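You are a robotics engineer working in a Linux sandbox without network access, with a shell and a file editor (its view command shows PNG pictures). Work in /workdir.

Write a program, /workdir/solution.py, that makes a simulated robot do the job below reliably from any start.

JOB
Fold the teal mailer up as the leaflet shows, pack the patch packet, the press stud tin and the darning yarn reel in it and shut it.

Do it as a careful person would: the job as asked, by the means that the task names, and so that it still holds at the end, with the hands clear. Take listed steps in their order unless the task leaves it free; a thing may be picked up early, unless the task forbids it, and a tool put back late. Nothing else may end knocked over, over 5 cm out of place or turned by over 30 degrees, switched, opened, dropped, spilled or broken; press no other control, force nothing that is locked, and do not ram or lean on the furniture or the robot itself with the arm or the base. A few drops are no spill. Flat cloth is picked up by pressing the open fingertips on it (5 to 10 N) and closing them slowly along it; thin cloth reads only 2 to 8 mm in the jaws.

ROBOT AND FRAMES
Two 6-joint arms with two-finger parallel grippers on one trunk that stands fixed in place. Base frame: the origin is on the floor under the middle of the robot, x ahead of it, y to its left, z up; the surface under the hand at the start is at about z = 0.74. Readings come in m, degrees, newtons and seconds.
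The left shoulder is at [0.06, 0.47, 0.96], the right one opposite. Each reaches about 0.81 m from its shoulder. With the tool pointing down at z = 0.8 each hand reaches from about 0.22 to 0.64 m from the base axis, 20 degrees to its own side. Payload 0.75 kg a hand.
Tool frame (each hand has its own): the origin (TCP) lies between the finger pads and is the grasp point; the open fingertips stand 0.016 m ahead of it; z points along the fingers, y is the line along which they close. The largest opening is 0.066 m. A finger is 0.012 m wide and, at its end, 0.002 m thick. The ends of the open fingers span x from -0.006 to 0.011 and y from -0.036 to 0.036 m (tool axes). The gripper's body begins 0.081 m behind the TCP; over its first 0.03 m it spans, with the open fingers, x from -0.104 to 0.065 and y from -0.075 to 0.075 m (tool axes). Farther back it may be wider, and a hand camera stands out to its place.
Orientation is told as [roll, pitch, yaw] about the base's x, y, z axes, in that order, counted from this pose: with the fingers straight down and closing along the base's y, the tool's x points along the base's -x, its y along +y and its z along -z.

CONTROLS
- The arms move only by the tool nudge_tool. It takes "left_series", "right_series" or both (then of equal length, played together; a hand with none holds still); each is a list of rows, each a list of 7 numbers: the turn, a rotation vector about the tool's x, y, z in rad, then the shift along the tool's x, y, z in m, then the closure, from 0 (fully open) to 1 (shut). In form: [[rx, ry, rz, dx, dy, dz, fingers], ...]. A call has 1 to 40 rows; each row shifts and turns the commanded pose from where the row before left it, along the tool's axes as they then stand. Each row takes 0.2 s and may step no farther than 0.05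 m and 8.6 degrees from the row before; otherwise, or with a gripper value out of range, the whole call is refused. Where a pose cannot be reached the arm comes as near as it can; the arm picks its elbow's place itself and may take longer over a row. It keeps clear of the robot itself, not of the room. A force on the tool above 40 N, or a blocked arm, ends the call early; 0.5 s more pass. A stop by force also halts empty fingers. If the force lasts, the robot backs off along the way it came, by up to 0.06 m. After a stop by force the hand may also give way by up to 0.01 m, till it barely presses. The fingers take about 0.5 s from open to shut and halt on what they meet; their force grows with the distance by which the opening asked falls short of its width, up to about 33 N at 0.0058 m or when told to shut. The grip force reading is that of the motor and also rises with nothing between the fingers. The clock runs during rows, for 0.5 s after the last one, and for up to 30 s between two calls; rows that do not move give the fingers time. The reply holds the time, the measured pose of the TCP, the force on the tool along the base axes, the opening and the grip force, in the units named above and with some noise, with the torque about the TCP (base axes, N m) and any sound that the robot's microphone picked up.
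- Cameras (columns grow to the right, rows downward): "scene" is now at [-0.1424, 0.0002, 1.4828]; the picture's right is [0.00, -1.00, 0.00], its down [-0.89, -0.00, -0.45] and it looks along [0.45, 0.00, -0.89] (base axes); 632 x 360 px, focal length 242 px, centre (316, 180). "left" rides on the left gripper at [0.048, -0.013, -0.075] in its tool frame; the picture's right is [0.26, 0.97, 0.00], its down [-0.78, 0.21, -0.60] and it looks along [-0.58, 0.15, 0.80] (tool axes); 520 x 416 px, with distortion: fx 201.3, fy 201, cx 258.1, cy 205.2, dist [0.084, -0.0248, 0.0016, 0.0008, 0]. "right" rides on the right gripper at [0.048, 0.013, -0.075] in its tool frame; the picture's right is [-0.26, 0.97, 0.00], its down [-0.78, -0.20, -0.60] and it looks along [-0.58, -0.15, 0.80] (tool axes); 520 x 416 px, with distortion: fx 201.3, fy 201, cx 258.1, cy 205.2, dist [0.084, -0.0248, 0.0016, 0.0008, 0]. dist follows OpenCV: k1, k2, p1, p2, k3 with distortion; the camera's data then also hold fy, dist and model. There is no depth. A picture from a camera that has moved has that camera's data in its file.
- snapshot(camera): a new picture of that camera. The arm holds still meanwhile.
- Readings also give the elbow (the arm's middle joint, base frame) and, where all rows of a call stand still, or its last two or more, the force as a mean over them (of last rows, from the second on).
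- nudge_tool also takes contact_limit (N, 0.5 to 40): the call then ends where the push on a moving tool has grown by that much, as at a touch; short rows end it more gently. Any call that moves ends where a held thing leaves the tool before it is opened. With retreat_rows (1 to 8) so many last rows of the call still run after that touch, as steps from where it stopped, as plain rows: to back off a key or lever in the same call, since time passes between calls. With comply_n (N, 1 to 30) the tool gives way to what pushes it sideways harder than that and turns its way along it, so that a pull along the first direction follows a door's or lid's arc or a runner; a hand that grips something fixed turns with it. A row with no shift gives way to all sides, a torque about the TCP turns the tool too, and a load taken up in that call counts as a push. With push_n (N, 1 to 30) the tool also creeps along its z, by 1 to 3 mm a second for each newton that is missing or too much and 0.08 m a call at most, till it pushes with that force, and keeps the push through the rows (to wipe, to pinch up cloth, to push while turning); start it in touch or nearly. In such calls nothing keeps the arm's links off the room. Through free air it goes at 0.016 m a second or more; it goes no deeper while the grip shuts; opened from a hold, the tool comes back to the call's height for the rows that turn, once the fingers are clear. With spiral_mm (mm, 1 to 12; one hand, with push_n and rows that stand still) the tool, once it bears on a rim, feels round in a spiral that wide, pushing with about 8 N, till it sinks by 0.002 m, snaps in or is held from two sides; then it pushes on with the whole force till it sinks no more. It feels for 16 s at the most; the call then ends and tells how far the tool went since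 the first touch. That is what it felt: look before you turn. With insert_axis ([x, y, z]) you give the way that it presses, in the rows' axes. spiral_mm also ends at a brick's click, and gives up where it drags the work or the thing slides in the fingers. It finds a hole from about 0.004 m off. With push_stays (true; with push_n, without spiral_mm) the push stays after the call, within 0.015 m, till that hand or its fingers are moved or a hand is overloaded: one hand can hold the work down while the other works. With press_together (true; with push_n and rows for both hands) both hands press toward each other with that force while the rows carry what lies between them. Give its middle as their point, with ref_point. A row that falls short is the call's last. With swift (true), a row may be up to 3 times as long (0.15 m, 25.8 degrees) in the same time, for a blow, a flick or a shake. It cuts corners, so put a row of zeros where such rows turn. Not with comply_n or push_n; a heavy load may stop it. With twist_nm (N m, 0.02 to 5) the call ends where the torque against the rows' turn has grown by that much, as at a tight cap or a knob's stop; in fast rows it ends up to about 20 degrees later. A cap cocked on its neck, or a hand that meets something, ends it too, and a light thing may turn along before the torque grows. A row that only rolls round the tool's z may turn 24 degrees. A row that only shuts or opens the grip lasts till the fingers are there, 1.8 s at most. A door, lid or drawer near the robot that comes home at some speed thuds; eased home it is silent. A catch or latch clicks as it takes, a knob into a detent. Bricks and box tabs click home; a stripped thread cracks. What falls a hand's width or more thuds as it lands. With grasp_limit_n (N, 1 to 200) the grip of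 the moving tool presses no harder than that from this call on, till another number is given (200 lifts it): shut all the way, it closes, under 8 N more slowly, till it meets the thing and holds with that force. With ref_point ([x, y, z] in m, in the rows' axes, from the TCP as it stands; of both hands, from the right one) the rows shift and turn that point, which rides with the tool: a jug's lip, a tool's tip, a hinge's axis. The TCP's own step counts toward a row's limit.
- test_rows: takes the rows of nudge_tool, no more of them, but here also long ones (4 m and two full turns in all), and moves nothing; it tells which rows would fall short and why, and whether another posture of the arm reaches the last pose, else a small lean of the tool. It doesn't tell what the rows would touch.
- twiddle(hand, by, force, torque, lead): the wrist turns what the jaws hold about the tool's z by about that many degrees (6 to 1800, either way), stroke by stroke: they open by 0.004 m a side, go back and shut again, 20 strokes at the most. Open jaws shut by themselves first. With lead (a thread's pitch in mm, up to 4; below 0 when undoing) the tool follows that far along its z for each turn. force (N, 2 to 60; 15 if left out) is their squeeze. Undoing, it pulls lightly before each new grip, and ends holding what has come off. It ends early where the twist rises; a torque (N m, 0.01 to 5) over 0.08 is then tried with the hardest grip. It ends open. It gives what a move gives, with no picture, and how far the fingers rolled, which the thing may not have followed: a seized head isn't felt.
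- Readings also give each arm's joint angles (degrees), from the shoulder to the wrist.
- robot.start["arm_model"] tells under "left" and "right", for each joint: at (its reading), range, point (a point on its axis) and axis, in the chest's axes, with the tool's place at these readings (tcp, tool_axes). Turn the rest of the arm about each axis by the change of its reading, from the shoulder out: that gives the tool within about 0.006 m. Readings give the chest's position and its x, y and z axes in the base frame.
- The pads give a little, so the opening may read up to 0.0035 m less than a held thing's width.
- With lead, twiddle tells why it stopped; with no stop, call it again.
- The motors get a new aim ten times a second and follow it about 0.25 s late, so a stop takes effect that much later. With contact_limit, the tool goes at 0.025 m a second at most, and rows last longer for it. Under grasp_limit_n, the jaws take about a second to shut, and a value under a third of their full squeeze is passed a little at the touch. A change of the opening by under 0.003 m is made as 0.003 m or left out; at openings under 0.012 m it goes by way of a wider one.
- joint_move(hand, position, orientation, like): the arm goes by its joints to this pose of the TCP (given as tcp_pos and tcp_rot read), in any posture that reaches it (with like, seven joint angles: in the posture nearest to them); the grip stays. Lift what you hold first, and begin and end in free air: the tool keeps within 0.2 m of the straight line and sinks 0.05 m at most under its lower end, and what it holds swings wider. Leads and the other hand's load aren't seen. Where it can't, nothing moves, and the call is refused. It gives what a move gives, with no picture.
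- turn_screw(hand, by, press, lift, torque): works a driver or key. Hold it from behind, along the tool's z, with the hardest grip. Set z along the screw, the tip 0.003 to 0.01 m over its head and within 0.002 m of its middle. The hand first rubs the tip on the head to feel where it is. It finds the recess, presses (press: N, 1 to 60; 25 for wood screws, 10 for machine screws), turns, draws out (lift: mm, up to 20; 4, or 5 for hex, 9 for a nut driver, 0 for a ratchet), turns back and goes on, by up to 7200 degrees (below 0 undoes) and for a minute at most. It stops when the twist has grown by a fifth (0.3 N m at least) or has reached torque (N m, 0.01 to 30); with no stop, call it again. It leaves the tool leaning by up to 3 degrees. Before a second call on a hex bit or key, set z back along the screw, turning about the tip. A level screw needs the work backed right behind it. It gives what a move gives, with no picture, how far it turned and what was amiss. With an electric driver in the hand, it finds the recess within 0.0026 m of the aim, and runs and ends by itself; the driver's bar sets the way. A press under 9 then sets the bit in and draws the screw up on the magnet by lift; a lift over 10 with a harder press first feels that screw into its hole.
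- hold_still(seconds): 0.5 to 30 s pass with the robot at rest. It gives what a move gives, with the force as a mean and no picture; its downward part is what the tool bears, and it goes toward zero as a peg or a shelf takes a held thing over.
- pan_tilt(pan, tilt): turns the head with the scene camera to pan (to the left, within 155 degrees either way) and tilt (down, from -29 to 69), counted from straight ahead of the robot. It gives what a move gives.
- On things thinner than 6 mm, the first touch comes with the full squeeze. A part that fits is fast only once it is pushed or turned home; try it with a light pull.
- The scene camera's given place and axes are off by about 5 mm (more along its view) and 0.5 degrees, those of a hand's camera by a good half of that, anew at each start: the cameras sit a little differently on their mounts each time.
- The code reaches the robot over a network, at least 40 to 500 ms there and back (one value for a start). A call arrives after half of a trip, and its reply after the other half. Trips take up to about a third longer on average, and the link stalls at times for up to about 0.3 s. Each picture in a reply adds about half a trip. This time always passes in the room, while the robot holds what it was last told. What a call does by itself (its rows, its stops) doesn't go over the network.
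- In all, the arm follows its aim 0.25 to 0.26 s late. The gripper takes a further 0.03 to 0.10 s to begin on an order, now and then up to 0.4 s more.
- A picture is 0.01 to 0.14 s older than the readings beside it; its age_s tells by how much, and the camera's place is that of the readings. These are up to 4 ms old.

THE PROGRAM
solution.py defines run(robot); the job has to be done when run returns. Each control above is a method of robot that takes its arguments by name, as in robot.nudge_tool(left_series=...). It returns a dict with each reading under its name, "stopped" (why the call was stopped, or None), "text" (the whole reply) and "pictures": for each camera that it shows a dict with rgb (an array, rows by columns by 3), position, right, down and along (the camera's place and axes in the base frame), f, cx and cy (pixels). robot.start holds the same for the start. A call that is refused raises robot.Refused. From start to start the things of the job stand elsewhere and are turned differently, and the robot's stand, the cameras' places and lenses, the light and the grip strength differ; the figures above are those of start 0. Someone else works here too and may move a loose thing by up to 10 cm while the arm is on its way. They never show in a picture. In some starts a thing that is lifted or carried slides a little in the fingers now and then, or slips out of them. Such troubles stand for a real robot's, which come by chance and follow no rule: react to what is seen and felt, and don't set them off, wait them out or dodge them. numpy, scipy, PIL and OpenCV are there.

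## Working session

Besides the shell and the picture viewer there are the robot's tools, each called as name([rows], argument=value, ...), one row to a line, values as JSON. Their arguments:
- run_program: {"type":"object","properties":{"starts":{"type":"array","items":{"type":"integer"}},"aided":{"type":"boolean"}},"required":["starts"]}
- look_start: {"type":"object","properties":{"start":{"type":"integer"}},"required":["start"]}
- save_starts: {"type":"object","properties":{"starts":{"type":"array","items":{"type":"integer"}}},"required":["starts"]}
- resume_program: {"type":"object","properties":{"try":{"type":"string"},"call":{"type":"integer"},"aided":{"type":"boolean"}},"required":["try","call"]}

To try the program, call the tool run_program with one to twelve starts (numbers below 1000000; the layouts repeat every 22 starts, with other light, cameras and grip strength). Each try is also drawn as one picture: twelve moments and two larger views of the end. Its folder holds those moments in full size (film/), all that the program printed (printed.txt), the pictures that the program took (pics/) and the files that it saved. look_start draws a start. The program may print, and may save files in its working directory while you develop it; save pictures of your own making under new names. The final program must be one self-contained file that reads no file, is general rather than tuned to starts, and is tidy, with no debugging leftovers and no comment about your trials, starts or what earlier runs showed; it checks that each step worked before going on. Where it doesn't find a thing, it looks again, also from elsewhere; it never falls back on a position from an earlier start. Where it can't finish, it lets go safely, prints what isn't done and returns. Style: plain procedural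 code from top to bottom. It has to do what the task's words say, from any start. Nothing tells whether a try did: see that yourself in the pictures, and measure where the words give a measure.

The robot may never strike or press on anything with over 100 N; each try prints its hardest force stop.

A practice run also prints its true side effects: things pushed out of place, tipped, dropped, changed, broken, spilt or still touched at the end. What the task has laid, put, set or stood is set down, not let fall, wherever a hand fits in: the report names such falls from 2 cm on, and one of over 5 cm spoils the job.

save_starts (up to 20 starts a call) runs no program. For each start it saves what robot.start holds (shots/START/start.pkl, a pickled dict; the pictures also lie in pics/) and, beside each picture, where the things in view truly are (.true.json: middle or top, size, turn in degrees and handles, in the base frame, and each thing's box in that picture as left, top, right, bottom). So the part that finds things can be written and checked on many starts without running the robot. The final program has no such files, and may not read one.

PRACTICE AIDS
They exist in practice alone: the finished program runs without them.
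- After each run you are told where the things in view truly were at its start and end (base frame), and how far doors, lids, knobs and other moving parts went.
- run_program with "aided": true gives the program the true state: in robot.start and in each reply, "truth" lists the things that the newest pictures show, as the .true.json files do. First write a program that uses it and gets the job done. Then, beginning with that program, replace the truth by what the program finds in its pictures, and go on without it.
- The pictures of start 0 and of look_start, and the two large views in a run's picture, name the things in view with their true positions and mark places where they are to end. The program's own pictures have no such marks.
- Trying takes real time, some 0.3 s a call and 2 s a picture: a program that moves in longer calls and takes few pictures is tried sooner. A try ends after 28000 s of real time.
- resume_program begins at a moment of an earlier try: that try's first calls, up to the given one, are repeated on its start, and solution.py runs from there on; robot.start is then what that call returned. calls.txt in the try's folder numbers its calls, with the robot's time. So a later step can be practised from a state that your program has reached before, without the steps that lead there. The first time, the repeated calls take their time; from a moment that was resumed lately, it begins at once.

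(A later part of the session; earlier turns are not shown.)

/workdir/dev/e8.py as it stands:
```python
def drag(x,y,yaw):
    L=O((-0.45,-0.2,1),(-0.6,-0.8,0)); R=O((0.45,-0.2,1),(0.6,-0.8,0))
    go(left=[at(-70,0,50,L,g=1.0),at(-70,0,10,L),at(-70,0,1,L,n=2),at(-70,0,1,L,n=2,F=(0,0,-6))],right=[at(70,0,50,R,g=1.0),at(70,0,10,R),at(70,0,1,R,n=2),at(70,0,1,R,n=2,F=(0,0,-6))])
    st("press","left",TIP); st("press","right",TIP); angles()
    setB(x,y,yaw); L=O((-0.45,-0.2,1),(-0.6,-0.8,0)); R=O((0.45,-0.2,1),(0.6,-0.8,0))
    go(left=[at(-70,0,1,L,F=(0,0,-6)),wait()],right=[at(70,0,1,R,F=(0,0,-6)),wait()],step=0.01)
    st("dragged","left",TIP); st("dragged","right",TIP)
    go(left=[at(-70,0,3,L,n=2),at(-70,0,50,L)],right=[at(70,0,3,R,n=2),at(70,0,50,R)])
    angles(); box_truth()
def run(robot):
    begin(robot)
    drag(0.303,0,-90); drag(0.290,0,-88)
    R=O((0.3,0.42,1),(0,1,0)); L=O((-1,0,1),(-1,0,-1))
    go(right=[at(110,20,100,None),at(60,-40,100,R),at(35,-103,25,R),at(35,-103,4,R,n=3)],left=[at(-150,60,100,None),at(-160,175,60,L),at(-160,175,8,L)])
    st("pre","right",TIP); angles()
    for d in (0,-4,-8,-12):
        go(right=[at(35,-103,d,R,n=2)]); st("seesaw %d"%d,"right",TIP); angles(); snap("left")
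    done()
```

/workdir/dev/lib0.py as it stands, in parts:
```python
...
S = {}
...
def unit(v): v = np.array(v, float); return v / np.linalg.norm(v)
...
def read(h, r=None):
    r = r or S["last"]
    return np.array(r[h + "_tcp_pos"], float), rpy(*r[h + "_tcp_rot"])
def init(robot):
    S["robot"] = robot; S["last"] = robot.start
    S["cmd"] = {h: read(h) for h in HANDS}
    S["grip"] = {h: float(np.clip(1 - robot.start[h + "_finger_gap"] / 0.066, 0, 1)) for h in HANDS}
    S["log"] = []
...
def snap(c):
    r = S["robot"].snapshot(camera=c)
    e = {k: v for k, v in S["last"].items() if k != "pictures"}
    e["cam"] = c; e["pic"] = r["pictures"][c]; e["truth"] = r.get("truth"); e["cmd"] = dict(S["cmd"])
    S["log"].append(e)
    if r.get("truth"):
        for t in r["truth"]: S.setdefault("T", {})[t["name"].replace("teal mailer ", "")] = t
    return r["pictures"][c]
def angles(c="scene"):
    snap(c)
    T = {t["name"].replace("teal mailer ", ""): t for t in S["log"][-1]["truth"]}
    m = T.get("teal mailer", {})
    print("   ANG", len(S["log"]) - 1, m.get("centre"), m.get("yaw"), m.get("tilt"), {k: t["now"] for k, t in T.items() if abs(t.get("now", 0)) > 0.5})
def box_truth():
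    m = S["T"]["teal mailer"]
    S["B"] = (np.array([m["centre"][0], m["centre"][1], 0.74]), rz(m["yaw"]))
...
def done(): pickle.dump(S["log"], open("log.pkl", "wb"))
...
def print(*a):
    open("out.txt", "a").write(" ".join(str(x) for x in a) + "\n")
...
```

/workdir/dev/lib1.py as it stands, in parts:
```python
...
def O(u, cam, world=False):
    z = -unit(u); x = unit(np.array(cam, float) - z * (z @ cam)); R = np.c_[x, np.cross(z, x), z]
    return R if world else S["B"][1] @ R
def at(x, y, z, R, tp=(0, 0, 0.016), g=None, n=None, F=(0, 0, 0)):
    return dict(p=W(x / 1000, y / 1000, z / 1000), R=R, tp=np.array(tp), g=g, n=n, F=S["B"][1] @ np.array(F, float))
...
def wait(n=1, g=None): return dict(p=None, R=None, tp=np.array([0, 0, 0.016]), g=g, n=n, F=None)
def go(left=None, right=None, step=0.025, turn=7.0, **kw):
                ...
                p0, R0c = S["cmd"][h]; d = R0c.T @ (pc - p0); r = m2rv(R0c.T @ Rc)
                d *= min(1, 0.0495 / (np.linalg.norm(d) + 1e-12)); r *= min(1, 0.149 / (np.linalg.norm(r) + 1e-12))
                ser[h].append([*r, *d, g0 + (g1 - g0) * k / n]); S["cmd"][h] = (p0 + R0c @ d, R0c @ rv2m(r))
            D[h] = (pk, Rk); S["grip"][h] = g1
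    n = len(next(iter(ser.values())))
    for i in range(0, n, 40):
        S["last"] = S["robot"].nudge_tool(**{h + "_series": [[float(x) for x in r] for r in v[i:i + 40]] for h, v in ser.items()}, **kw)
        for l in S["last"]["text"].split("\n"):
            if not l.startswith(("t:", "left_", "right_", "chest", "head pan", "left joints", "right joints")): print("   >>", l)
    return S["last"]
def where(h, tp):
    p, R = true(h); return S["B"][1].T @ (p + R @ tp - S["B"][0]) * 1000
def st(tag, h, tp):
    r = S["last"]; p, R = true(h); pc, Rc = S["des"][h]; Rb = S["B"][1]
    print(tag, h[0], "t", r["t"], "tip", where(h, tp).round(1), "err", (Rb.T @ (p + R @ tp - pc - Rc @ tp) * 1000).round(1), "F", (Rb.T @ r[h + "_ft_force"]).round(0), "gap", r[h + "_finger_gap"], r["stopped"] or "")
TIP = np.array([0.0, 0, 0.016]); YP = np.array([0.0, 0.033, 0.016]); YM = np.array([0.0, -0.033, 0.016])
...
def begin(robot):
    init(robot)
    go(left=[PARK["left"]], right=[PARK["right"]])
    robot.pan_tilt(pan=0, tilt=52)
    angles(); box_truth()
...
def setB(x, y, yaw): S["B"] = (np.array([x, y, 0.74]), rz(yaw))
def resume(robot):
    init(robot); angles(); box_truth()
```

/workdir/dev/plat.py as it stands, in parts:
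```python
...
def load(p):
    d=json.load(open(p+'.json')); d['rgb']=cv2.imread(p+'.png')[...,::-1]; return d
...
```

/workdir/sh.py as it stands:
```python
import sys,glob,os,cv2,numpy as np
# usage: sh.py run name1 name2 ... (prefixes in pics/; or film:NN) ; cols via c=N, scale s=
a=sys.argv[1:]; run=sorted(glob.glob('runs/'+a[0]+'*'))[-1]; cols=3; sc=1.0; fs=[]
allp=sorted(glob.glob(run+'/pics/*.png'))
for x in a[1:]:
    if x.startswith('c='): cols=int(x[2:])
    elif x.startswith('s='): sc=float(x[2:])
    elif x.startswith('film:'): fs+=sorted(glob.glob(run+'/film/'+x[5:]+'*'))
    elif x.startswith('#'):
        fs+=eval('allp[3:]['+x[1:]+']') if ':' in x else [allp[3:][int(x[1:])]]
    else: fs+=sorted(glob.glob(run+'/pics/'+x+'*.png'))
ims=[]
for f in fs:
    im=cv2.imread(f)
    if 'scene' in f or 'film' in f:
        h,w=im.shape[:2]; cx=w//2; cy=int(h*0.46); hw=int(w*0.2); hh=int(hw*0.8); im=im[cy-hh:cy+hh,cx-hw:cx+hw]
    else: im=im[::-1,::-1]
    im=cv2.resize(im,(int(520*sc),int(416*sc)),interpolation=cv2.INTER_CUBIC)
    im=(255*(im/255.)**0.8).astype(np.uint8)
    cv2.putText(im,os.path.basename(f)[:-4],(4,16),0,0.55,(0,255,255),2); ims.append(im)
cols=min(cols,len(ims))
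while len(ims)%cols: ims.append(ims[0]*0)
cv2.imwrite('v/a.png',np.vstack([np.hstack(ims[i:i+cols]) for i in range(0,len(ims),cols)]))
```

run_program(starts=[6], aided=true)

```text
start 6: the program ran to its end; ended at 32 s after 27 calls; force stops 0; side effects: mk box front is still touched; picture: runs/012_start6/film.png
truly, at the start (base frame, m): teal mailer middle [0.371, -0.022, 0.741], turned -92.0 degrees; patch packet middle [0.523, 0.274, 0.749], turned 18.0 degrees; teal mailer inside top [0.375, -0.022, 0.743], turned -92.0 degrees; press stud tin middle [0.378, -0.311, 0.75], turned -125.0 degrees; darning yarn reel middle [0.505, -0.221, 0.755], turned -123.0 degrees; teal mailer right front ear middle [0.286, -0.133, 0.741], turned to -0.0 degrees (shut 90.0, open 0.0); teal mailer right outer wall middle [0.367, -0.144, 0.741], turned to -0.0 degrees (shut 90.0, open 0.0); teal mailer right wall top middle [0.367, -0.176, 0.741], turned to 0.0 degrees (shut 90.0, open 0.0); teal mailer right inner wall middle [0.366, -0.208, 0.741], turned to 0.0 degrees (shut 90.0, open 0.0); teal mailer left outer wall middle [0.375, 0.101, 0.741], turned to -0.0 degrees (shut 90.0, open 0.0); teal mailer left front ear middle [0.293, 0.094, 0.741], turned to -0.0 degrees (shut 90.0, open 0.0); teal mailer left wall top middle [0.376, 0.133, 0.741], turned to 0.0 degrees (shut 90.0, open 0.0); teal mailer right back ear middle [0.449, -0.138, 0.741], turned to 0.0 degrees (shut 90.0, open 0.0); teal mailer front wall middle [0.288, -0.019, 0.741], turned to 0.0 degrees (shut 90.0, open 0.0); teal mailer left inner wall middle [0.377, 0.165, 0.741], turned to 0.0 degrees (shut 90.0, open 0.0); teal mailer left back ear middle [0.456, 0.09, 0.741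], turned to 0.0 degrees (shut 90.0, open 0.0)
truly, at the end (base frame, m): teal mailer middle [0.284, 0.0, 0.775], turned -90.0 degrees; teal mailer inside top [0.287, 0.0, 0.779], turned -90.0 degrees; press stud tin middle [0.378, -0.311, 0.75], turned -125.0 degrees; darning yarn reel middle [0.505, -0.221, 0.755], turned -123.0 degrees; teal mailer front wall middle [0.212, 0.0, 0.734], turned to -2.6 degrees (shut 90.0, open 0.0); teal mailer right front ear middle [0.213, -0.113, 0.734], turned to 0.0 degrees (shut 90.0, open 0.0); teal mailer left lid wing middle [0.429, 0.103, 0.855], turned to 0.0 degrees (shut 90.0, open 0.0); teal mailer right outer wall middle [0.284, -0.122, 0.775], turned to 0.0 degrees (shut 90.0, open 0.0); teal mailer left back ear middle [0.356, 0.114, 0.815], turned to 0.0 degrees (shut 90.0, open 0.0); teal mailer right wall top middle [0.284, -0.155, 0.775], turned to -0.0 degrees (shut 90.0, open 0.0); teal mailer left front ear middle [0.214, 0.114, 0.735], turned to 0.0 degrees (shut 90.0, open 0.0); teal mailer right inner wall middle [0.284, -0.186, 0.775], turned to -0.0 degrees (shut 90.0, open 0.0); teal mailer back wall middle [0.357, 0.0, 0.816], turned to -0.1 degrees (shut 90.0, open 0.0); teal mailer left inner wall middle [0.284, 0.187, 0.776], turned to -0.0 degrees (shut 90.0, open 0.0); teal mailer left wall top middle [0.284, 0.155, 0.775], turned to -0.0 degrees (shut 90.0, open 0.0); teal mailer left outer wall middle [0.284, 0.123, 0.775], turned to 0.0 degrees (shut 90.0, open 0.0)
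truly, parts that move: teal mailer right front ear turns from 90 (shut) to 0 (open) degrees: -0 at the start, -0 to -0 on the way, 0 at the end; teal mailer right outer wall turns from 90 (shut) to 0 (open) degrees: -0 at the start, -0 to -0 on the way, 0 at the end; teal mailer right wall top turns from 90 (shut) to 0 (open) degrees: 0 at the start, 0 to 0 on the way, -0 at the end; teal mailer right inner wall turns from 90 (shut) to 0 (open) degrees: 0 at the start, 0 to 0 on the way, -0 at the end; teal mailer left outer wall turns from 90 (shut) to 0 (open) degrees: -0 at the start, -0 to -0 on the way, 0 at the end; teal mailer left front ear turns from 90 (shut) to 0 (open) degrees: -0 at the start, -0 to -0 on the way, 0 at the end; teal mailer left wall top turns from 90 (shut) to 0 (open) degrees: 0 at the start, 0 to 0 on the way, -0 at the end; teal mailer right back ear turns from 90 (shut) to 0 (open) degrees: 0 at the start, 0 to 0 on the way, 0 at the end
```

```bash
cd /workdir && cat $(ls -d runs/* | tail -1)/out.txt | cut -c1-220; python3 sh.py 012 '#-4:' c=4 s=0.75
```

```text
   ANG 0 [0.371, -0.022, 0.741] -92.0 0 {}
press l t 9.0 tip [-67.3  -0.2   4.3] err [ 2.7 -0.2  3.3] F [-8. -6. 14.] gap 0.0 
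press r t 9.0 tip [65.5  3.1  6. ] err [-4.5  3.1  5. ] F [ 8. -4. 14.] gap 0.0 
   ANG 1 [0.373, -0.019, 0.741] -92.0 0 {}
dragged l t 11.7 tip [-70.4   3.8   6.4] err [-0.4  3.8  5.4] F [6. 9. 1.] gap 0.0 
dragged r t 11.7 tip [70.7  6.   7.5] err [0.7 6.  6.5] F [-5. 10. -2.] gap 0.0 
   ANG 2 [0.314, -0.001, 0.742] -92.0 0 {}
press l t 15.4 tip [-68.    2.2   5.7] err [2.  2.2 4.7] F [-7. -5. 17.] gap 0.0 
press r t 15.4 tip [67.9  2.2  6.5] err [-2.1  2.2  5.5] F [13. -9. 17.] gap 0.0 
   ANG 3 [0.314, -0.001, 0.741] -92.0 0 {}
dragged l t 17.1 tip [-68.3   6.1   6.4] err [1.7 6.1 5.4] F [ 9.  9. -2.] gap 0.0 
dragged r t 17.1 tip [69.3  5.2  7.3] err [-0.7  5.2  6.3] F [-4.  7. -1.] gap 0.0 
   ANG 4 [0.294, 0.0, 0.742] -90.0 0 {}
pre r t 26.3 tip [  34.  -101.3    4.8] err [-1.   1.7  0.8] F [10. -4.  5.] gap 0.0 
   ANG 5 [0.294, 0.0, 0.742] -90.0 0 {}
seesaw 0 r t 27.5 tip [  33.5 -101.5    1.8] err [-1.5  1.5  1.8] F [10. -5.  8.] gap 0.0 
   ANG 6 [0.294, 0.0, 0.746] -90.0 3 {'front wall': -2.5}
seesaw -4 r t 29.0 tip [  33.3 -101.4   -1.4] err [-1.7  1.6  2.6] F [10. -5.  8.] gap 0.0 
   ANG 8 [0.292, 0.0, 0.755] -90.0 11 {'front wall': -2.5}
seesaw -8 r t 30.5 tip [  33.1 -101.8   -6.2] err [-1.9  1.2  1.8] F [ 8. -5.  7.] gap 0.0 
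   ANG 10 [0.289, 0.0, 0.766] -90.0 20 {'front wall': -2.6}
seesaw -12 r t 32.0 tip [  33.5 -101.9  -10.7] err [-1.5  1.1  1.3] F [10. -4.  7.] gap 0.0 
   ANG 12 [0.284, 0.0, 0.775] -90.0 29 {'front wall': -2.6}
```

View /workdir/v/a.png

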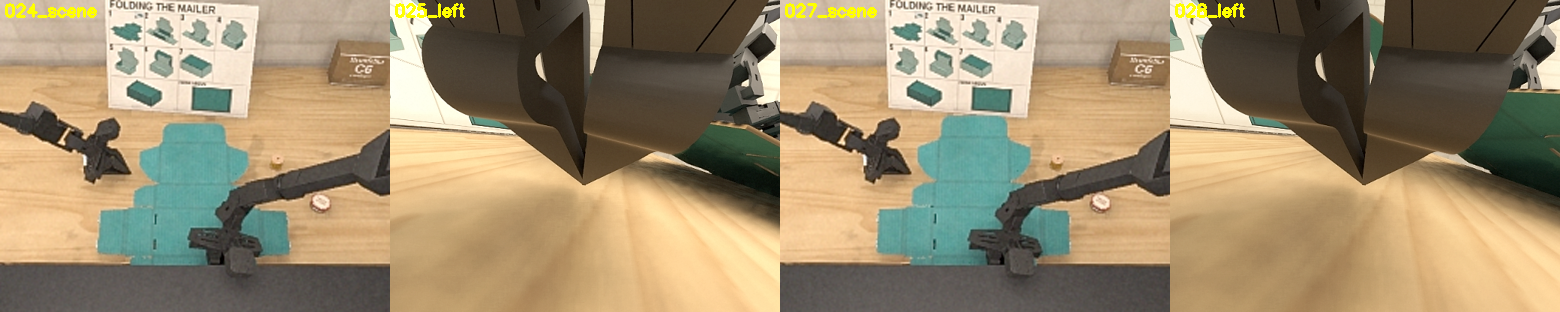

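```bash
cd /workdir
python3 - <<'EOF'
s=open('dev/lib1.py').read()
s=s.replace('''            if not l.startswith(("t:", "left_", "right_", "chest", "head pan", "left joints", "right joints")): print("   >>", l)
    return S["last"]
def where''','''            if not l.startswith(("t:", "left_", "right_", "chest", "head pan", "left joints", "right joints")): print("   >>", l)
    S.setdefault("hist", {})[S["last"]["t"]] = pickle.dumps({k: S[k] for k in ("cmd", "des", "dir", "grip", "F", "B") if k in S})
    pickle.dump(S["hist"], open("state.pkl", "wb"))
    return S["last"]
def where''')
s=s.replace('''def resume(robot):
    init(robot); angles(); box_truth()
''','''def resume(robot, run):
    init(robot); H = pickle.load(open("/workdir/runs/" + run + "/state.pkl", "rb"))
    S["hist"] = {t: v for t, v in H.items() if t <= robot.start["t"] + 0.05}
    S.update(pickle.loads(S["hist"][max(S["hist"])]))
def U(x, y, z): return unit((x, y, z))
''')
open('dev/lib1.py','w').write(s)
s=open('dev/e8.py').read()
open('dev/steps.py','w').write(s.split('def run')[0])
EOF
cat > dev/e9.py <<'EOF'
def run(robot):
    begin(robot)
    drag(0.303,0,-90); drag(0.290,0,-88)
    R=O((0.3,0.42,1),(0,1,0)); L=O((-1,0.1,0.85),(-1,0,-1))
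    go(right=[at(110,20,100,None),at(60,-40,100,R),at(35,-103,25,R),at(35,-103,4,R,n=3),at(35,-103,-8,R,n=4)],left=[at(-150,60,100,None),at(-160,170,60,L),at(-160,170,8,L)])
    go(left=[at(-100,170,6,L)]); angles()
    H=O((0.7,-0.05,0.75),(1,0,-1))
    go(right=[at(35,-103,5,R,n=4),at(35,-103,30,R),at(60,-40,90,R),at(40,0,70,H)]); angles()
    go(right=[at(30,0,25,H),at(30,0,1,H,n=4),at(30,0,1,H,n=2,F=(0,0,-8))]); angles(); st("hold","right",TIP)
    setB(0.365,0,-90)
    go(right=[at(30,0,1,H,F=(0,0,-8))],left=[at(-100,170,6,L)],step=0.012); angles(); box_truth()
    def P(th,r=90,X=-70,off=9):
        a=np.radians(th); return at(X,54+r*np.cos(a)+off*np.sin(a),1.4+r*np.sin(a)-off*np.cos(a),O((-1,0.1+0.3*min(1,th/90),0.85),(-1,0,-1)))
    go(left=[P(20,105,-95),P(35,100,-90),P(50,95,-80)]); angles(); snap("right")
    go(left=[P(20,100,-90)]); angles()
    go(left=[P(35,100,-90),P(50,95,-80),P(70),P(90)]); angles()
    go(left=[P(70),P(50,95,-80)]); angles()
    go(left=[P(70),P(90),P(110)]); angles(); st("110","left",TIP)
    go(left=[P(90),P(70)]); angles()
    robot.hold_still(seconds=5); angles()
    done()
EOF
cat > mk.sh <<'EOF'
cat dev/lib0.py dev/lib1.py dev/steps.py dev/$1.py > solution.py
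EOF
cat > o.sh <<'EOF'
cat $(ls -d runs/* | tail -1)/out.txt | tail -n ${1:-100} | cut -c1-260 | sed "s/left /L/g; s/right /R/g; s/ wall//g; s/'//g"
EOF
sh mk.sh e9
```

```text
(no output)
```

run_program(starts=[6], aided=true)

```text
start 6: the program ran to its end; ended at 57 s after 37 calls; force stops 0; side effects: mk box is still touched; picture: runs/013_start6/film.png
truly, at the start (base frame, m): teal mailer middle [0.371, -0.022, 0.741], turned -92.0 degrees; patch packet middle [0.523, 0.274, 0.749], turned 18.0 degrees; teal mailer inside top [0.375, -0.022, 0.743], turned -92.0 degrees; press stud tin middle [0.378, -0.311, 0.75], turned -125.0 degrees; darning yarn reel middle [0.505, -0.221, 0.755], turned -123.0 degrees; teal mailer right front ear middle [0.286, -0.133, 0.741], turned to -0.0 degrees (shut 90.0, open 0.0); teal mailer right outer wall middle [0.367, -0.144, 0.741], turned to -0.0 degrees (shut 90.0, open 0.0); teal mailer right wall top middle [0.367, -0.176, 0.741], turned to 0.0 degrees (shut 90.0, open 0.0); teal mailer right inner wall middle [0.366, -0.208, 0.741], turned to 0.0 degrees (shut 90.0, open 0.0); teal mailer left outer wall middle [0.375, 0.101, 0.741], turned to -0.0 degrees (shut 90.0, open 0.0); teal mailer left front ear middle [0.293, 0.094, 0.741], turned to -0.0 degrees (shut 90.0, open 0.0); teal mailer left wall top middle [0.376, 0.133, 0.741], turned to 0.0 degrees (shut 90.0, open 0.0); teal mailer right back ear middle [0.449, -0.138, 0.741], turned to 0.0 degrees (shut 90.0, open 0.0); teal mailer front wall middle [0.288, -0.019, 0.741], turned to 0.0 degrees (shut 90.0, open 0.0); teal mailer left inner wall middle [0.377, 0.165, 0.741], turned to 0.0 degrees (shut 90.0, open 0.0);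 teal mailer left back ear middle [0.456, 0.09, 0.741], turned to 0.0 degrees (shut 90.0, open 0.0)
truly, at the end (base frame, m): teal mailer middle [0.357, -0.003, 0.741], turned -97.0 degrees; patch packet middle [0.523, 0.274, 0.749], turned 18.0 degrees; teal mailer inside top [0.361, -0.003, 0.743], turned -97.0 degrees; press stud tin middle [0.378, -0.311, 0.75], turned -125.0 degrees; darning yarn reel middle [0.505, -0.221, 0.755], turned -123.0 degrees; teal mailer back wall middle [0.439, -0.013, 0.741], turned to 0.0 degrees (shut 90.0, open 0.0); teal mailer right outer wall middle [0.341, -0.124, 0.742], turned to 0.0 degrees (shut 90.0, open 0.0); teal mailer front wall middle [0.274, 0.008, 0.742], turned to 0.1 degrees (shut 90.0, open 0.0); teal mailer left back ear middle [0.452, 0.1, 0.742], turned to 0.1 degrees (shut 90.0, open 0.0); teal mailer right back ear middle [0.423, -0.126, 0.742], turned to 0.6 degrees (shut 90.0, open 0.0); teal mailer right front ear middle [0.261, -0.105, 0.742], turned to 1.2 degrees (shut 90.0, open 0.0); teal mailer left lid wing middle [0.533, 0.079, 0.742], turned to 0.6 degrees (shut 90.0, open 0.0); teal mailer right wall top middle [0.337, -0.156, 0.742], turned to 0.0 degrees (shut 90.0, open 0.0); teal mailer left outer wall middle [0.372, 0.119, 0.742], turned to 0.0 degrees (shut 90.0, open 0.0); teal mailer lid middle [0.52, -0.023, 0.741], turned to -0.0 degrees (shut 90.0, open 0.0); teal mailer left wall top middle [0.376, 0.151, 0.742], turned to 0.0 degrees (shut 90.0, open 0.0)
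truly, parts that move: teal mailer right front ear turns from 90 (shut) to 0 (open) degrees: -0 at the start, -0 to 1.4 on the way, 1.2 at the end; teal mailer right outer wall turns from 90 (shut) to 0 (open) degrees: -0 at the start, -0 to 0.7 on the way, 0 at the end; teal mailer right wall top turns from 90 (shut) to 0 (open) degrees: 0 at the start, 0 to 0 on the way, 0 at the end; teal mailer right inner wall turns from 90 (shut) to 0 (open) degrees: 0 at the start, 0 to 0 on the way, 0 at the end; teal mailer left outer wall turns from 90 (shut) to 0 (open) degrees: -0 at the start, -0.1 to -0 on the way, 0 at the end; teal mailer left front ear turns from 90 (shut) to 0 (open) degrees: -0 at the start, -0 to -0 on the way, 0 at the end; teal mailer left wall top turns from 90 (shut) to 0 (open) degrees: 0 at the start, 0 to 0 on the way, 0 at the end; teal mailer right back ear turns from 90 (shut) to 0 (open) degrees: 0 at the start, 0 to 0.6 on the way, 0.6 at the end
```

```bash
cd /workdir && sh o.sh 16; python3 sh.py 013 '#-12:' c=4 s=0.75
```

```text
dragged l t 17.1 tip [-68.4   6.3   6.6] err [1.6 6.3 5.6] F [ 7.  8. -1.] gap 0.0 
dragged r t 17.1 tip [69.5  5.4  7.2] err [-0.5  5.4  6.2] F [-7.  8. -2.] gap 0.0 
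   ANG 4 [0.293, 0.0, 0.742] -89.0 0 {}
   ANG 5 [0.288, 0.0, 0.765] -90.0 20 {front: -2.8}
   ANG 6 [0.294, -0.01, 0.749] -94.0 6 {Llid wing: 2.0, front: -1.5}
   ANG 7 [0.295, -0.007, 0.741] -95.0 0 {Llid wing: 12.4, back: 7.0, Router: 0.7, Rback ear: 0.6, Rfront ear: 1.4, lid: 3.0}
hold r t 36.5 tip [26.1  2.6  9.4] err [-3.9  2.6  8.4] F [12. -5. 23.] gap 0.0 
   ANG 8 [0.354, -0.003, 0.741] -97.0 0 {Llid wing: 0.6, Rback ear: 0.6, Rfront ear: 1.2}
   ANG 9 [0.355, -0.003, 0.741] -97.0 0 {Llid wing: 0.6, Rback ear: 0.6, Rfront ear: 1.2}
   ANG 11 [0.355, -0.003, 0.741] -97.0 0 {Llid wing: 0.6, Rback ear: 0.6, Rfront ear: 1.2}
   ANG 12 [0.356, -0.003, 0.741] -97.0 0 {Rback ear: 0.6, Rfront ear: 1.2, Llid wing: 0.6}
   ANG 13 [0.356, -0.003, 0.741] -97.0 0 {Llid wing: 0.6, Rback ear: 0.6, Rfront ear: 1.2}
   ANG 14 [0.356, -0.003, 0.741] -97.0 0 {Rback ear: 0.6, Rfront ear: 1.2}
110 l t 48.9 tip [-68.1  33.   89.4] err [1.9 1.4 0.4] F [ 7. 17. -7.] gap 0.0 
   ANG 15 [0.356, -0.003, 0.741] -97.0 0 {Rback ear: 0.6, Rfront ear: 1.2, Llid wing: 0.6}
   ANG 16 [0.357, -0.003, 0.741] -97.0 0 {Rback ear: 0.6, Rfront ear: 1.2, Llid wing: 0.6}
```

View /workdir/v/a.png

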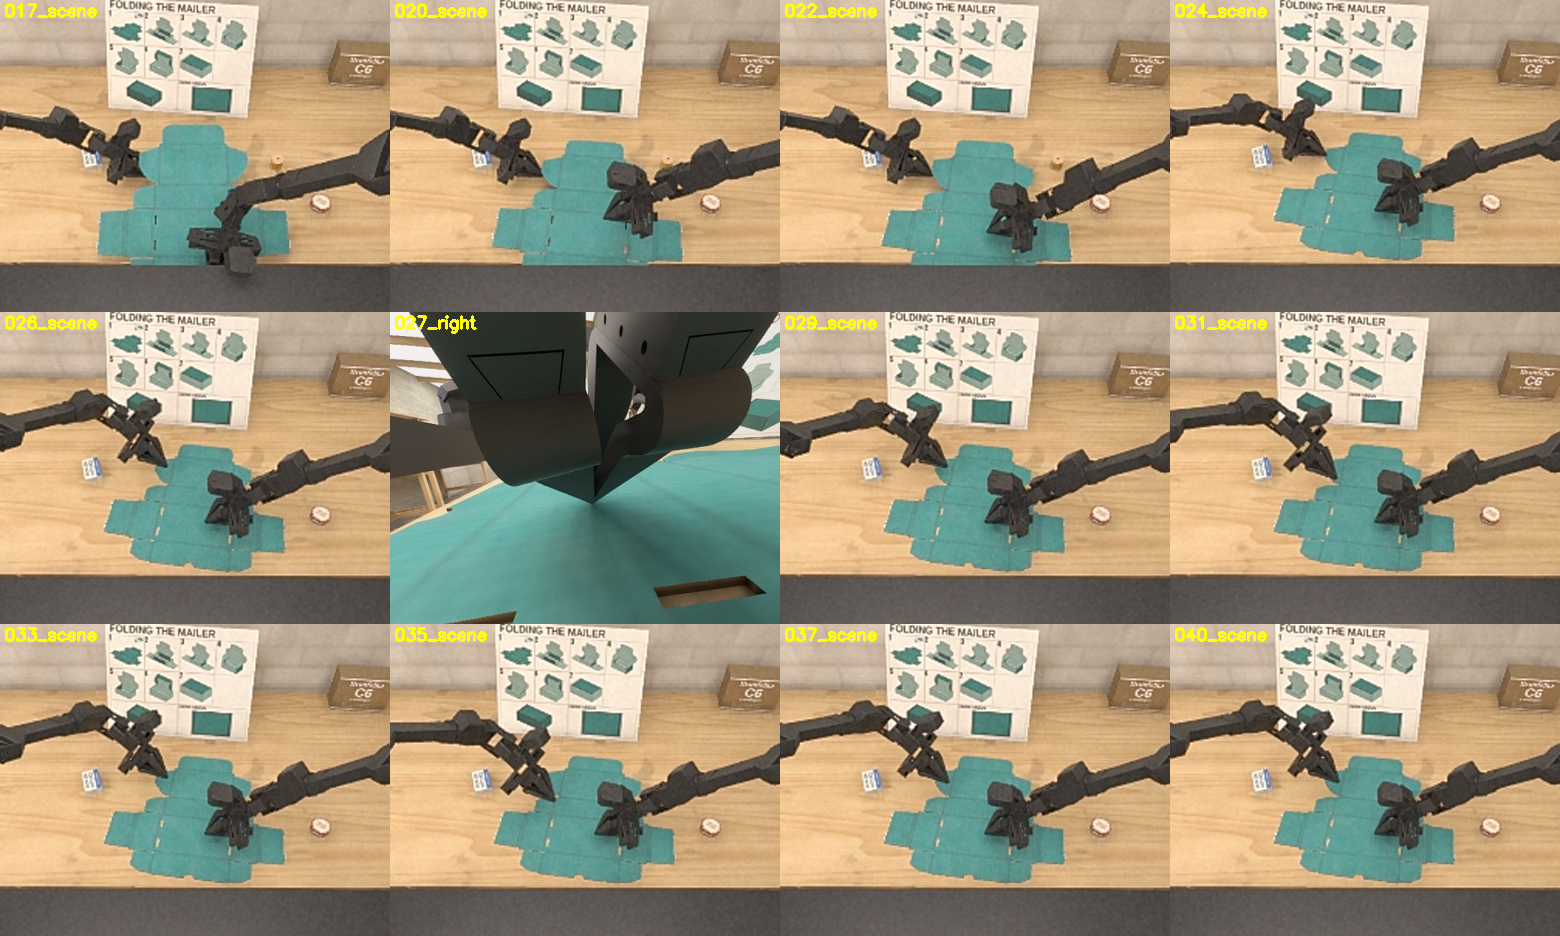

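```bash
cd /workdir && cat >> dev/steps.py <<'EOF'
def cs(a): return np.cos(np.radians(a)), np.sin(np.radians(a))
def lidpose(Y0, Z0, th, r, X=-72, g=None, n=None, off=0):
    c, s = cs(th)
    return at(X, Y0 + r * c - off * s, Z0 + r * s + off * c, O((-1, 0, 0), (0, -c, -s)), g=g, n=n)
EOF
cat > dev/e10.py <<'EOF'
def run(robot):
    begin(robot)
    drag(0.303,0,-90); drag(0.290,0,-88)
    R=O((0.3,0.42,1),(0,1,0))
    go(right=[at(110,20,100,None),at(60,-40,100,R),at(35,-103,25,R),at(35,-103,4,R,n=3),at(35,-103,-12,R,n=5)],left=[at(-150,60,120,None),lidpose(-72,1.4,29,243,-160,g=0)])
    angles(); snap("left")
    go(left=[lidpose(-72,1.4,29,243,off=3),lidpose(-72,1.4,29,243,off=3,g=1,n=4),wait(2)]); angles(); snap("left"); st("pinch","left",TIP)
    H=O((0.7,-0.05,0.75),(1,0,-1))
    go(right=[at(35,-103,10,R,n=3),at(45,-90,50,R),at(100,-60,110,R),at(100,20,110,H)]); angles()
    setB(0.365,0,-90)
    go(left=[lidpose(-130,15,25,283),lidpose(-111.5,1.4,20,283)],right=[at(100,0,110,H),at(30,0,60,H)]); angles()
    def mid(phi,th):
        c,s=cs(phi); return lidpose(-111.5+165.5*c,1.4+165.5*s,th,117.5,n=2), at(30,-111.5+111.5*c,1+111.5*s,H,n=2)
    M=[mid(20,20),mid(13,31),mid(6,42),mid(0,52)]
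    go(left=[m[0] for m in M],right=[m[1] for m in M]+[at(30,0,1,H,n=2,F=(0,0,-6))]); angles(); st("hold","right",TIP); snap("right")
    go(left=[lidpose(54,1.4,t,117.5) for t in (65,78,90)]); angles(); st("90","left",TIP)
    go(left=[wait(3,g=0),lidpose(54,1.4,70,117.5)]); angles();
    go(left=[lidpose(54,1.4,t,117.5,off=20) for t in (85,100)]); angles();
    go(left=[lidpose(54,1.4,t,117.5) for t in (90,80)]); angles();
    go(left=[lidpose(54,1.4,t,117.5,off=20) for t in (90,105,120)]); angles();
    go(left=[lidpose(54,1.4,t,117.5) for t in (110,95)]); angles();
    robot.hold_still(seconds=5); angles()
    done()
EOF
sh mk.sh e10
```

```text
(no output)
```

run_program(starts=[6], aided=true)

```text
start 6: the program ran to its end; ended at 60 s after 40 calls; force stops 0; side effects: mk box is still touched; mk box lid is still touched; picture: runs/014_start6/film.png
truly, at the start (base frame, m): teal mailer middle [0.371, -0.022, 0.741], turned -92.0 degrees; patch packet middle [0.523, 0.274, 0.749], turned 18.0 degrees; teal mailer inside top [0.375, -0.022, 0.743], turned -92.0 degrees; press stud tin middle [0.378, -0.311, 0.75], turned -125.0 degrees; darning yarn reel middle [0.505, -0.221, 0.755], turned -123.0 degrees; teal mailer right front ear middle [0.286, -0.133, 0.741], turned to -0.0 degrees (shut 90.0, open 0.0); teal mailer right outer wall middle [0.367, -0.144, 0.741], turned to -0.0 degrees (shut 90.0, open 0.0); teal mailer right wall top middle [0.367, -0.176, 0.741], turned to 0.0 degrees (shut 90.0, open 0.0); teal mailer right inner wall middle [0.366, -0.208, 0.741], turned to 0.0 degrees (shut 90.0, open 0.0); teal mailer left outer wall middle [0.375, 0.101, 0.741], turned to -0.0 degrees (shut 90.0, open 0.0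); teal mailer left front ear middle [0.293, 0.094, 0.741], turned to -0.0 degrees (shut 90.0, open 0.0); teal mailer left wall top middle [0.376, 0.133, 0.741], turned to 0.0 degrees (shut 90.0, open 0.0); teal mailer right back ear middle [0.449, -0.138, 0.741], turned to 0.0 degrees (shut 90.0, open 0.0); teal mailer front wall middle [0.288, -0.019, 0.741], turned to 0.0 degrees (shut 90.0, open 0.0); teal mailer left inner wall middle [0.377, 0.165, 0.741], turned to 0.0 degrees (shut 90.0, open 0.0); teal mailer left back ear middle [0.456, 0.09, 0.741], turned to 0.0 degrees (shut 90.0, open 0.0)
truly, at the end (base frame, m): teal mailer middle [0.351, 0.006, 0.741], turned -80.0 degrees; patch packet middle [0.523, 0.274, 0.749], turned 18.0 degrees; teal mailer inside top [0.355, 0.006, 0.743], turned -80.0 degrees; press stud tin middle [0.378, -0.311, 0.75], turned -125.0 degrees; darning yarn reel middle [0.505, -0.221, 0.755], turned -123.0 degrees; teal mailer left lid wing middle [0.447, 0.127, 0.834], turned to 0.5 degrees (shut 90.0, open 0.0); teal mailer lid middle [0.465, 0.025, 0.833], turned to 7.9 degrees (shut 90.0, open 0.0); teal mailer back wall middle [0.422, 0.018, 0.765], turned to 52.3 degrees (shut 90.0, open 0.0); teal mailer right outer wall middle [0.371, -0.115, 0.742], turned to 0.3 degrees (shut 90.0, open 0.0); teal mailer tuck flap middle [0.503, 0.032, 0.9], turned to -0.0 degrees (shut 90.0, open 0.0); teal mailer right back ear middle [0.44, -0.094, 0.763], turned to 0.0 degrees (shut 90.0, open 0.0); teal mailer front wall middle [0.269, -0.008, 0.742], turned to 1.1 degrees (shut 90.0, open 0.0); teal mailer right front ear middle [0.289, -0.12, 0.743], turned to 1.2 degrees (shut 90.0, open 0.0); teal mailer left back ear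 middle [0.402, 0.13, 0.763], turned to 0.0 degrees (shut 90.0, open 0.0); teal mailer right lid wing middle [0.483, -0.077, 0.833], turned to -1.0 degrees (shut 90.0, open 0.0); teal mailer right inner wall middle [0.382, -0.178, 0.742], turned to -0.0 degrees (shut 90.0, open 0.0)
truly, parts that move: teal mailer right front ear turns from 90 (shut) to 0 (open) degrees: -0 at the start, -0 to 1.4 on the way, 1.2 at the end; teal mailer right outer wall turns from 90 (shut) to 0 (open) degrees: -0 at the start, -0 to 0.9 on the way, 0.3 at the end; teal mailer right wall top turns from 90 (shut) to 0 (open) degrees: 0 at the start, 0 to 0 on the way, 0 at the end; teal mailer right inner wall turns from 90 (shut) to 0 (open) degrees: 0 at the start, 0 to 0 on the way, -0 at the end; teal mailer left outer wall turns from 90 (shut) to 0 (open) degrees: -0 at the start, -0 to -0 on the way, 0 at the end; teal mailer left front ear turns from 90 (shut) to 0 (open) degrees: -0 at the start, -0 to -0 on the way, 0 at the end; teal mailer left wall top turns from 90 (shut) to 0 (open) degrees: 0 at the start, 0 to 0 on the way, -0 at the end; teal mailer right back ear turns from 90 (shut) to 0 (open) degrees: 0 at the start, 0 to 0 on the way, 0 at the end
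```

```bash
cd /workdir && sh o.sh 18; python3 sh.py 014 '#5:17' c=4 s=0.75
```

```text
dragged r t 17.0 tip [69.7  5.4  7.2] err [-0.3  5.4  6.2] F [-7.  9. -2.] gap 0.0 
   ANG 4 [0.293, 0.001, 0.742] -90.0 0 {}
   ANG 5 [0.285, 0.001, 0.771] -90.0 25 {front: -2.8}
   ANG 7 [0.281, 0.001, 0.775] -90.0 30 {front: -1.3, lid: -0.6}
pinch l t 30.8 tip [-69.9 138.8 120.8] err [ 2.1 -0.3 -1. ] F [ -6. -10.   7.] gap 0.0022 
   ANG 9 [0.282, 0.001, 0.775] -90.0 30 {lid: -0.7}
   ANG 10 [0.355, 0.001, 0.781] -91.0 20 {front: -0.6}
   ANG 11 [0.361, 0.004, 0.742] -90.0 0 {Llid wing: 0.8, back: 44.5, Router: 0.8, lid: 7.2, front: 1.3, Rfront ear: 1.4}
hold r t 41.7 tip [26.5  3.2  7.8] err [-3.5  3.2  6.8] F [ 9. -6. 17.] gap 0.0 
   ANG 13 [0.357, 0.006, 0.742] -88.0 0 {back: 68.9, Router: 0.8, lid: 18.5, front: 1.3, Rfront ear: 1.4, Rlid wing: -8.2}
90 l t 44.0 tip [-79.6  66.6 117.6] err [-7.6 12.6 -1.3] F [ -1.  17. -14.] gap 0.0022 
   ANG 14 [0.357, 0.006, 0.741] -87.0 0 {back: 47.4, Router: 0.9, lid: 7.7, front: 1.2, Rfront ear: 1.4}
   ANG 15 [0.353, 0.006, 0.741] -83.0 0 {back: 72.7, lid: 15.0, front: 1.1, Rfront ear: 1.3, Rlid wing: -6.3}
   ANG 16 [0.352, 0.006, 0.741] -83.0 0 {back: 53.6, lid: 8.2, front: 1.1, Rfront ear: 1.3, Rlid wing: -1.1}
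   >> Lhand out of reach, approached as far as the arm can: row 5 (row 5: joint 6 at its end (1 is at the shoulder); short by 0.005 m and 2.0 degrees)
   ANG 17 [0.351, 0.006, 0.741] -80.0 0 {back: 74.7, lid: 14.1, front: 1.1, Rfront ear: 1.2, Rlid wing: -6.7}
   ANG 18 [0.351, 0.006, 0.741] -80.0 0 {lid: 8.0, back: 52.6, front: 1.1, Rfront ear: 1.2, Rlid wing: -1.0}
   ANG 19 [0.351, 0.006, 0.741] -80.0 0 {lid: 7.9, back: 52.3, front: 1.1, Rfront ear: 1.2, Rlid wing: -1.0}
```

View /workdir/v/a.png

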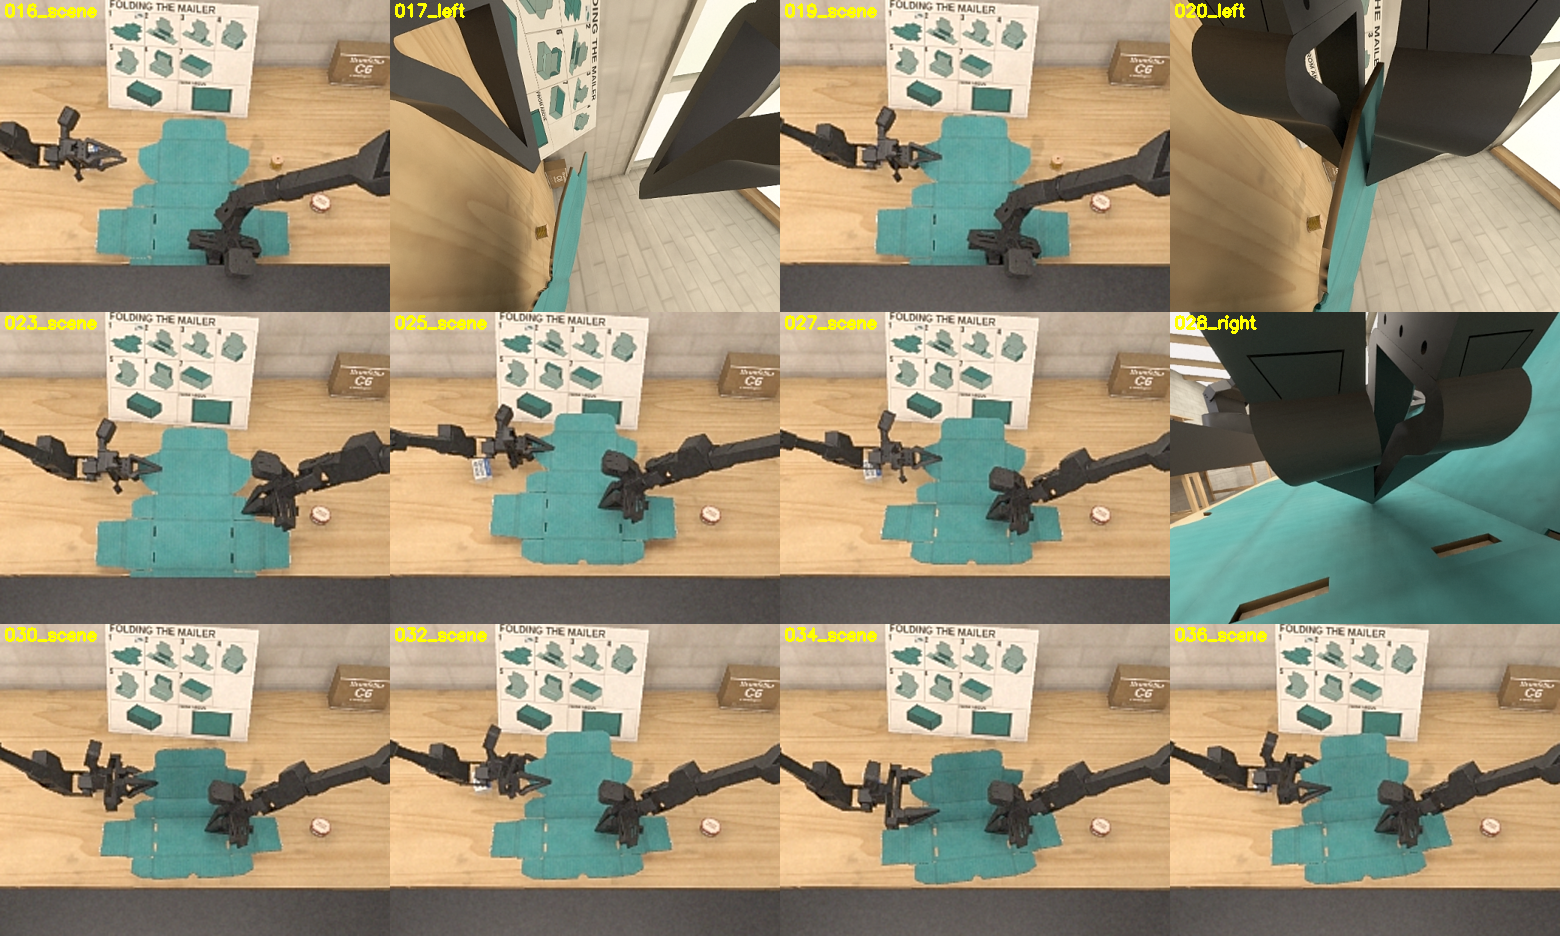

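```bash
cd /workdir
python3 - <<'EOF'
import pickle,numpy as np
L=pickle.load(open('runs/014_start6/log.pkl','rb'))
for e in L[4:]: print(e['t'],e['left_joint angles'],e['right_joint angles'])
d=pickle.load(open('shots/6/start.pkl','rb'))
for j in d['arm_model']['left']['joints'] if isinstance(d['arm_model']['left'],dict) and 'joints' in d['arm_model']['left'] else [d['arm_model']['left']]: print(j)
EOF
```

```text
18.6 [60.7, 22.7, 0.0, 117.0, 3.7, 15.1, 19.6] [58.1, 22.7, 0.0, 116.7, 16.2, 15.2, 3.4]
27.5 [15.5, 45.2, 0.0, 109.0, 99.5, 83.9, -95.2] [61.6, 39.7, 0.0, 100.0, 38.4, 43.9, -154.2]
27.5 [15.5, 45.2, 0.0, 109.0, 99.5, 83.9, -95.2] [61.6, 39.7, 0.0, 100.0, 38.4, 43.9, -154.2]
30.8 [27.3, 47.5, 0.0, 102.0, 109.4, 76.7, -91.9] [61.6, 39.9, 0.0, 99.9, 38.5, 43.8, -154.2]
30.8 [27.3, 47.5, 0.0, 102.0, 109.4, 76.7, -91.9] [61.6, 39.9, 0.0, 99.9, 38.5, 43.8, -154.2]
36.6 [27.4, 47.6, 0.0, 101.8, 109.4, 76.6, -91.9] [43.0, 14.6, 0.0, 124.8, 76.6, 28.2, -115.7]
38.8 [23.0, 59.9, 0.0, 77.3, 102.7, 75.4, -70.3] [45.1, 32.9, 0.0, 105.4, 75.5, 27.1, -112.2]
41.7 [23.6, 57.7, 0.0, 85.2, 105.3, 75.7, -107.9] [45.2, 40.8, 0.0, 103.6, 89.1, 26.1, -127.8]
41.7 [23.6, 57.7, 0.0, 85.2, 105.3, 75.7, -107.9] [45.2, 40.8, 0.0, 103.6, 89.1, 26.1, -127.8]
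44.0 [26.7, 47.0, 0.0, 104.5, 111.1, 76.7, -154.2] [45.6, 40.9, 0.0, 103.6, 89.3, 26.1, -128.9]
46.6 [25.7, 50.9, 0.0, 95.2, 107.2, 76.0, -129.4] [45.6, 40.9, 0.0, 103.5, 89.4, 26.1, -128.4]
48.6 [30.4, 44.3, 0.0, 112.5, 115.1, 78.0, -170.5] [45.7, 40.9, 0.0, 103.5, 89.4, 26.1, -128.8]
50.4 [27.0, 48.1, 0.0, 100.4, 109.0, 76.3, -142.3] [45.7, 41.0, 0.0, 103.5, 89.4, 26.1, -128.5]
52.3 [31.0, 44.4, 0.0, 113.5, 115.4, 78.8, -175.1] [45.7, 41.0, 0.0, 103.5, 89.5, 26.2, -128.6]
54.2 [26.6, 47.2, 0.0, 98.3, 107.8, 76.5, -139.0] [45.7, 41.0, 0.0, 103.5, 89.5, 26.1, -128.5]
54.2 [26.6, 47.2, 0.0, 98.3, 107.8, 76.5, -139.0] [45.7, 41.0, 0.0, 103.5, 89.5, 26.1, -128.5]
{'at': [52.51, 19.94, 0.0, 66.35, -0.03, 94.47, 52.41], 'range': [[-175.0, 175.0], [-104.0, 70.0], [0.0, 0.0], [2.0, 178.0], [-175.0, 175.0], [-105.0, 126.0], [-175.0, 175.0]], 'point': [[0.06, 0.47, -0.0481], [0.06, 0.47, 0.0], [0.06, 0.47, 0.0], [0.1563, 0.3444, 0.2617], [0.2778, 0.186, 0.2747], [0.3385, 0.1069, 0.2811], [0.3377, 0.108, 0.1764]], 'axis': [[0.0, 0.0, -1.0], [0.7935, 0.6086, 0.0], [0.0, 0.0, 0.0], [0.7935, 0.6086, 0.0], [-0.6073, 0.7918, -0.0647], [0.7935, 0.6086, 0.0005], [0.0077, -0.0107, 0.9999]], 'slides': [False, False, False, False, False, False, False], 'tcp': [0.3371, 0.109, 0.0814], 'tool_axes': [[-1.0, 0.0008, 0.0069], [0.0009, 0.9999, 0.0107], [-0.0069, 0.0107, -0.9999]]}
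```

```bash
cd /workdir && python3 - <<'EOF'
import cv2,glob,numpy as np
fs=sorted(glob.glob('runs/014_start6/film/*.png')); print(fs, cv2.imread(fs[0]).shape)
im=cv2.imread('runs/014_start6/film.png'); print(im.shape)
a=cv2.imread('runs/003_start6/pics/'+sorted(__import__('os').listdir('runs/003_start6/pics'))[7]); 
print(sorted(__import__('os').listdir('runs/003_start6/pics')))
EOF
cat dev/e1.py
```

```text
['runs/014_start6/film/00_0s.png', 'runs/014_start6/film/01_9s.png', 'runs/014_start6/film/02_15s.png', 'runs/014_start6/film/03_28s.png', 'runs/014_start6/film/04_31s.png', 'runs/014_start6/film/05_37s.png', 'runs/014_start6/film/06_39s.png', 'runs/014_start6/film/07_44s.png', 'runs/014_start6/film/08_49s.png', 'runs/014_start6/film/09_52s.png', 'runs/014_start6/film/10_60s.png', 'runs/014_start6/film/11_60s.png'] (400, 640, 3)
(1000, 1280, 3)
['000_left.json', '000_left.png', '000_right.json', '000_right.png', '000_scene.json', '000_scene.png', '003_scene.json', '003_scene.png', '005_left.json', '005_left.png', '007_left.json', '007_left.png', '008_scene.json', '008_scene.png', '010_left.json', '010_left.png', '013_left.json', '013_left.png', '016_left.json', '016_left.png', '018_left.json', '018_left.png', '020_right.json', '020_right.png', '021_scene.json', '021_scene.png']
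def run(robot):
    init(robot)
    print(robot.start.get("truth"))
    move(left=[([0.35,0.30,1.0],rpy(0,0,0))], right=[([0.40,-0.30,1.0],rpy(0,0,0))]); show()
    print(S["last"].keys(), S["last"]["pictures"].keys()); print(S["last"]["text"])
    r=robot.pan_tilt(pan=0,tilt=45); print(r["text"]); print(r["pictures"].keys())
    snap("scene")
    move(left=[([0.52,0.04,0.98],rpy(0,-35,0))]); show()
    snap("left")
    move(left=[([0.60,0.08,0.93],rpy(0,-35,0))]); show()
    snap("left"); snap("scene")
    move(left=[([0.60,-0.03,0.93],rpy(0,-35,0))]); show()
    snap("left")
    move(left=[([0.40,0.0,0.95],rpy(0,0,0))]); show()
    move(left=[([0.36,0.0,0.90],rpy(0,30,0))]); show()
    snap("left")
    move(left=[([0.36,0.10,0.82],rpy(0,15,0))]); show()
    snap("left")
    move(left=[([0.36,0.10,0.82],rpy(0,15,0),1.0)]); show()
    snap("left")
    move(left=[([0.36,0.10,0.9],rpy(0,15,0),0.0),([0.35,0.30,1.0],rpy(0,0,0))], right=[([0.55,-0.12,0.88],rpy(0,20,0))]); show()
    snap("right"); snap("scene")
    print(S["log"][-1]["text"])
    pickle.dump(S["log"],open("log.pkl","wb"))
```

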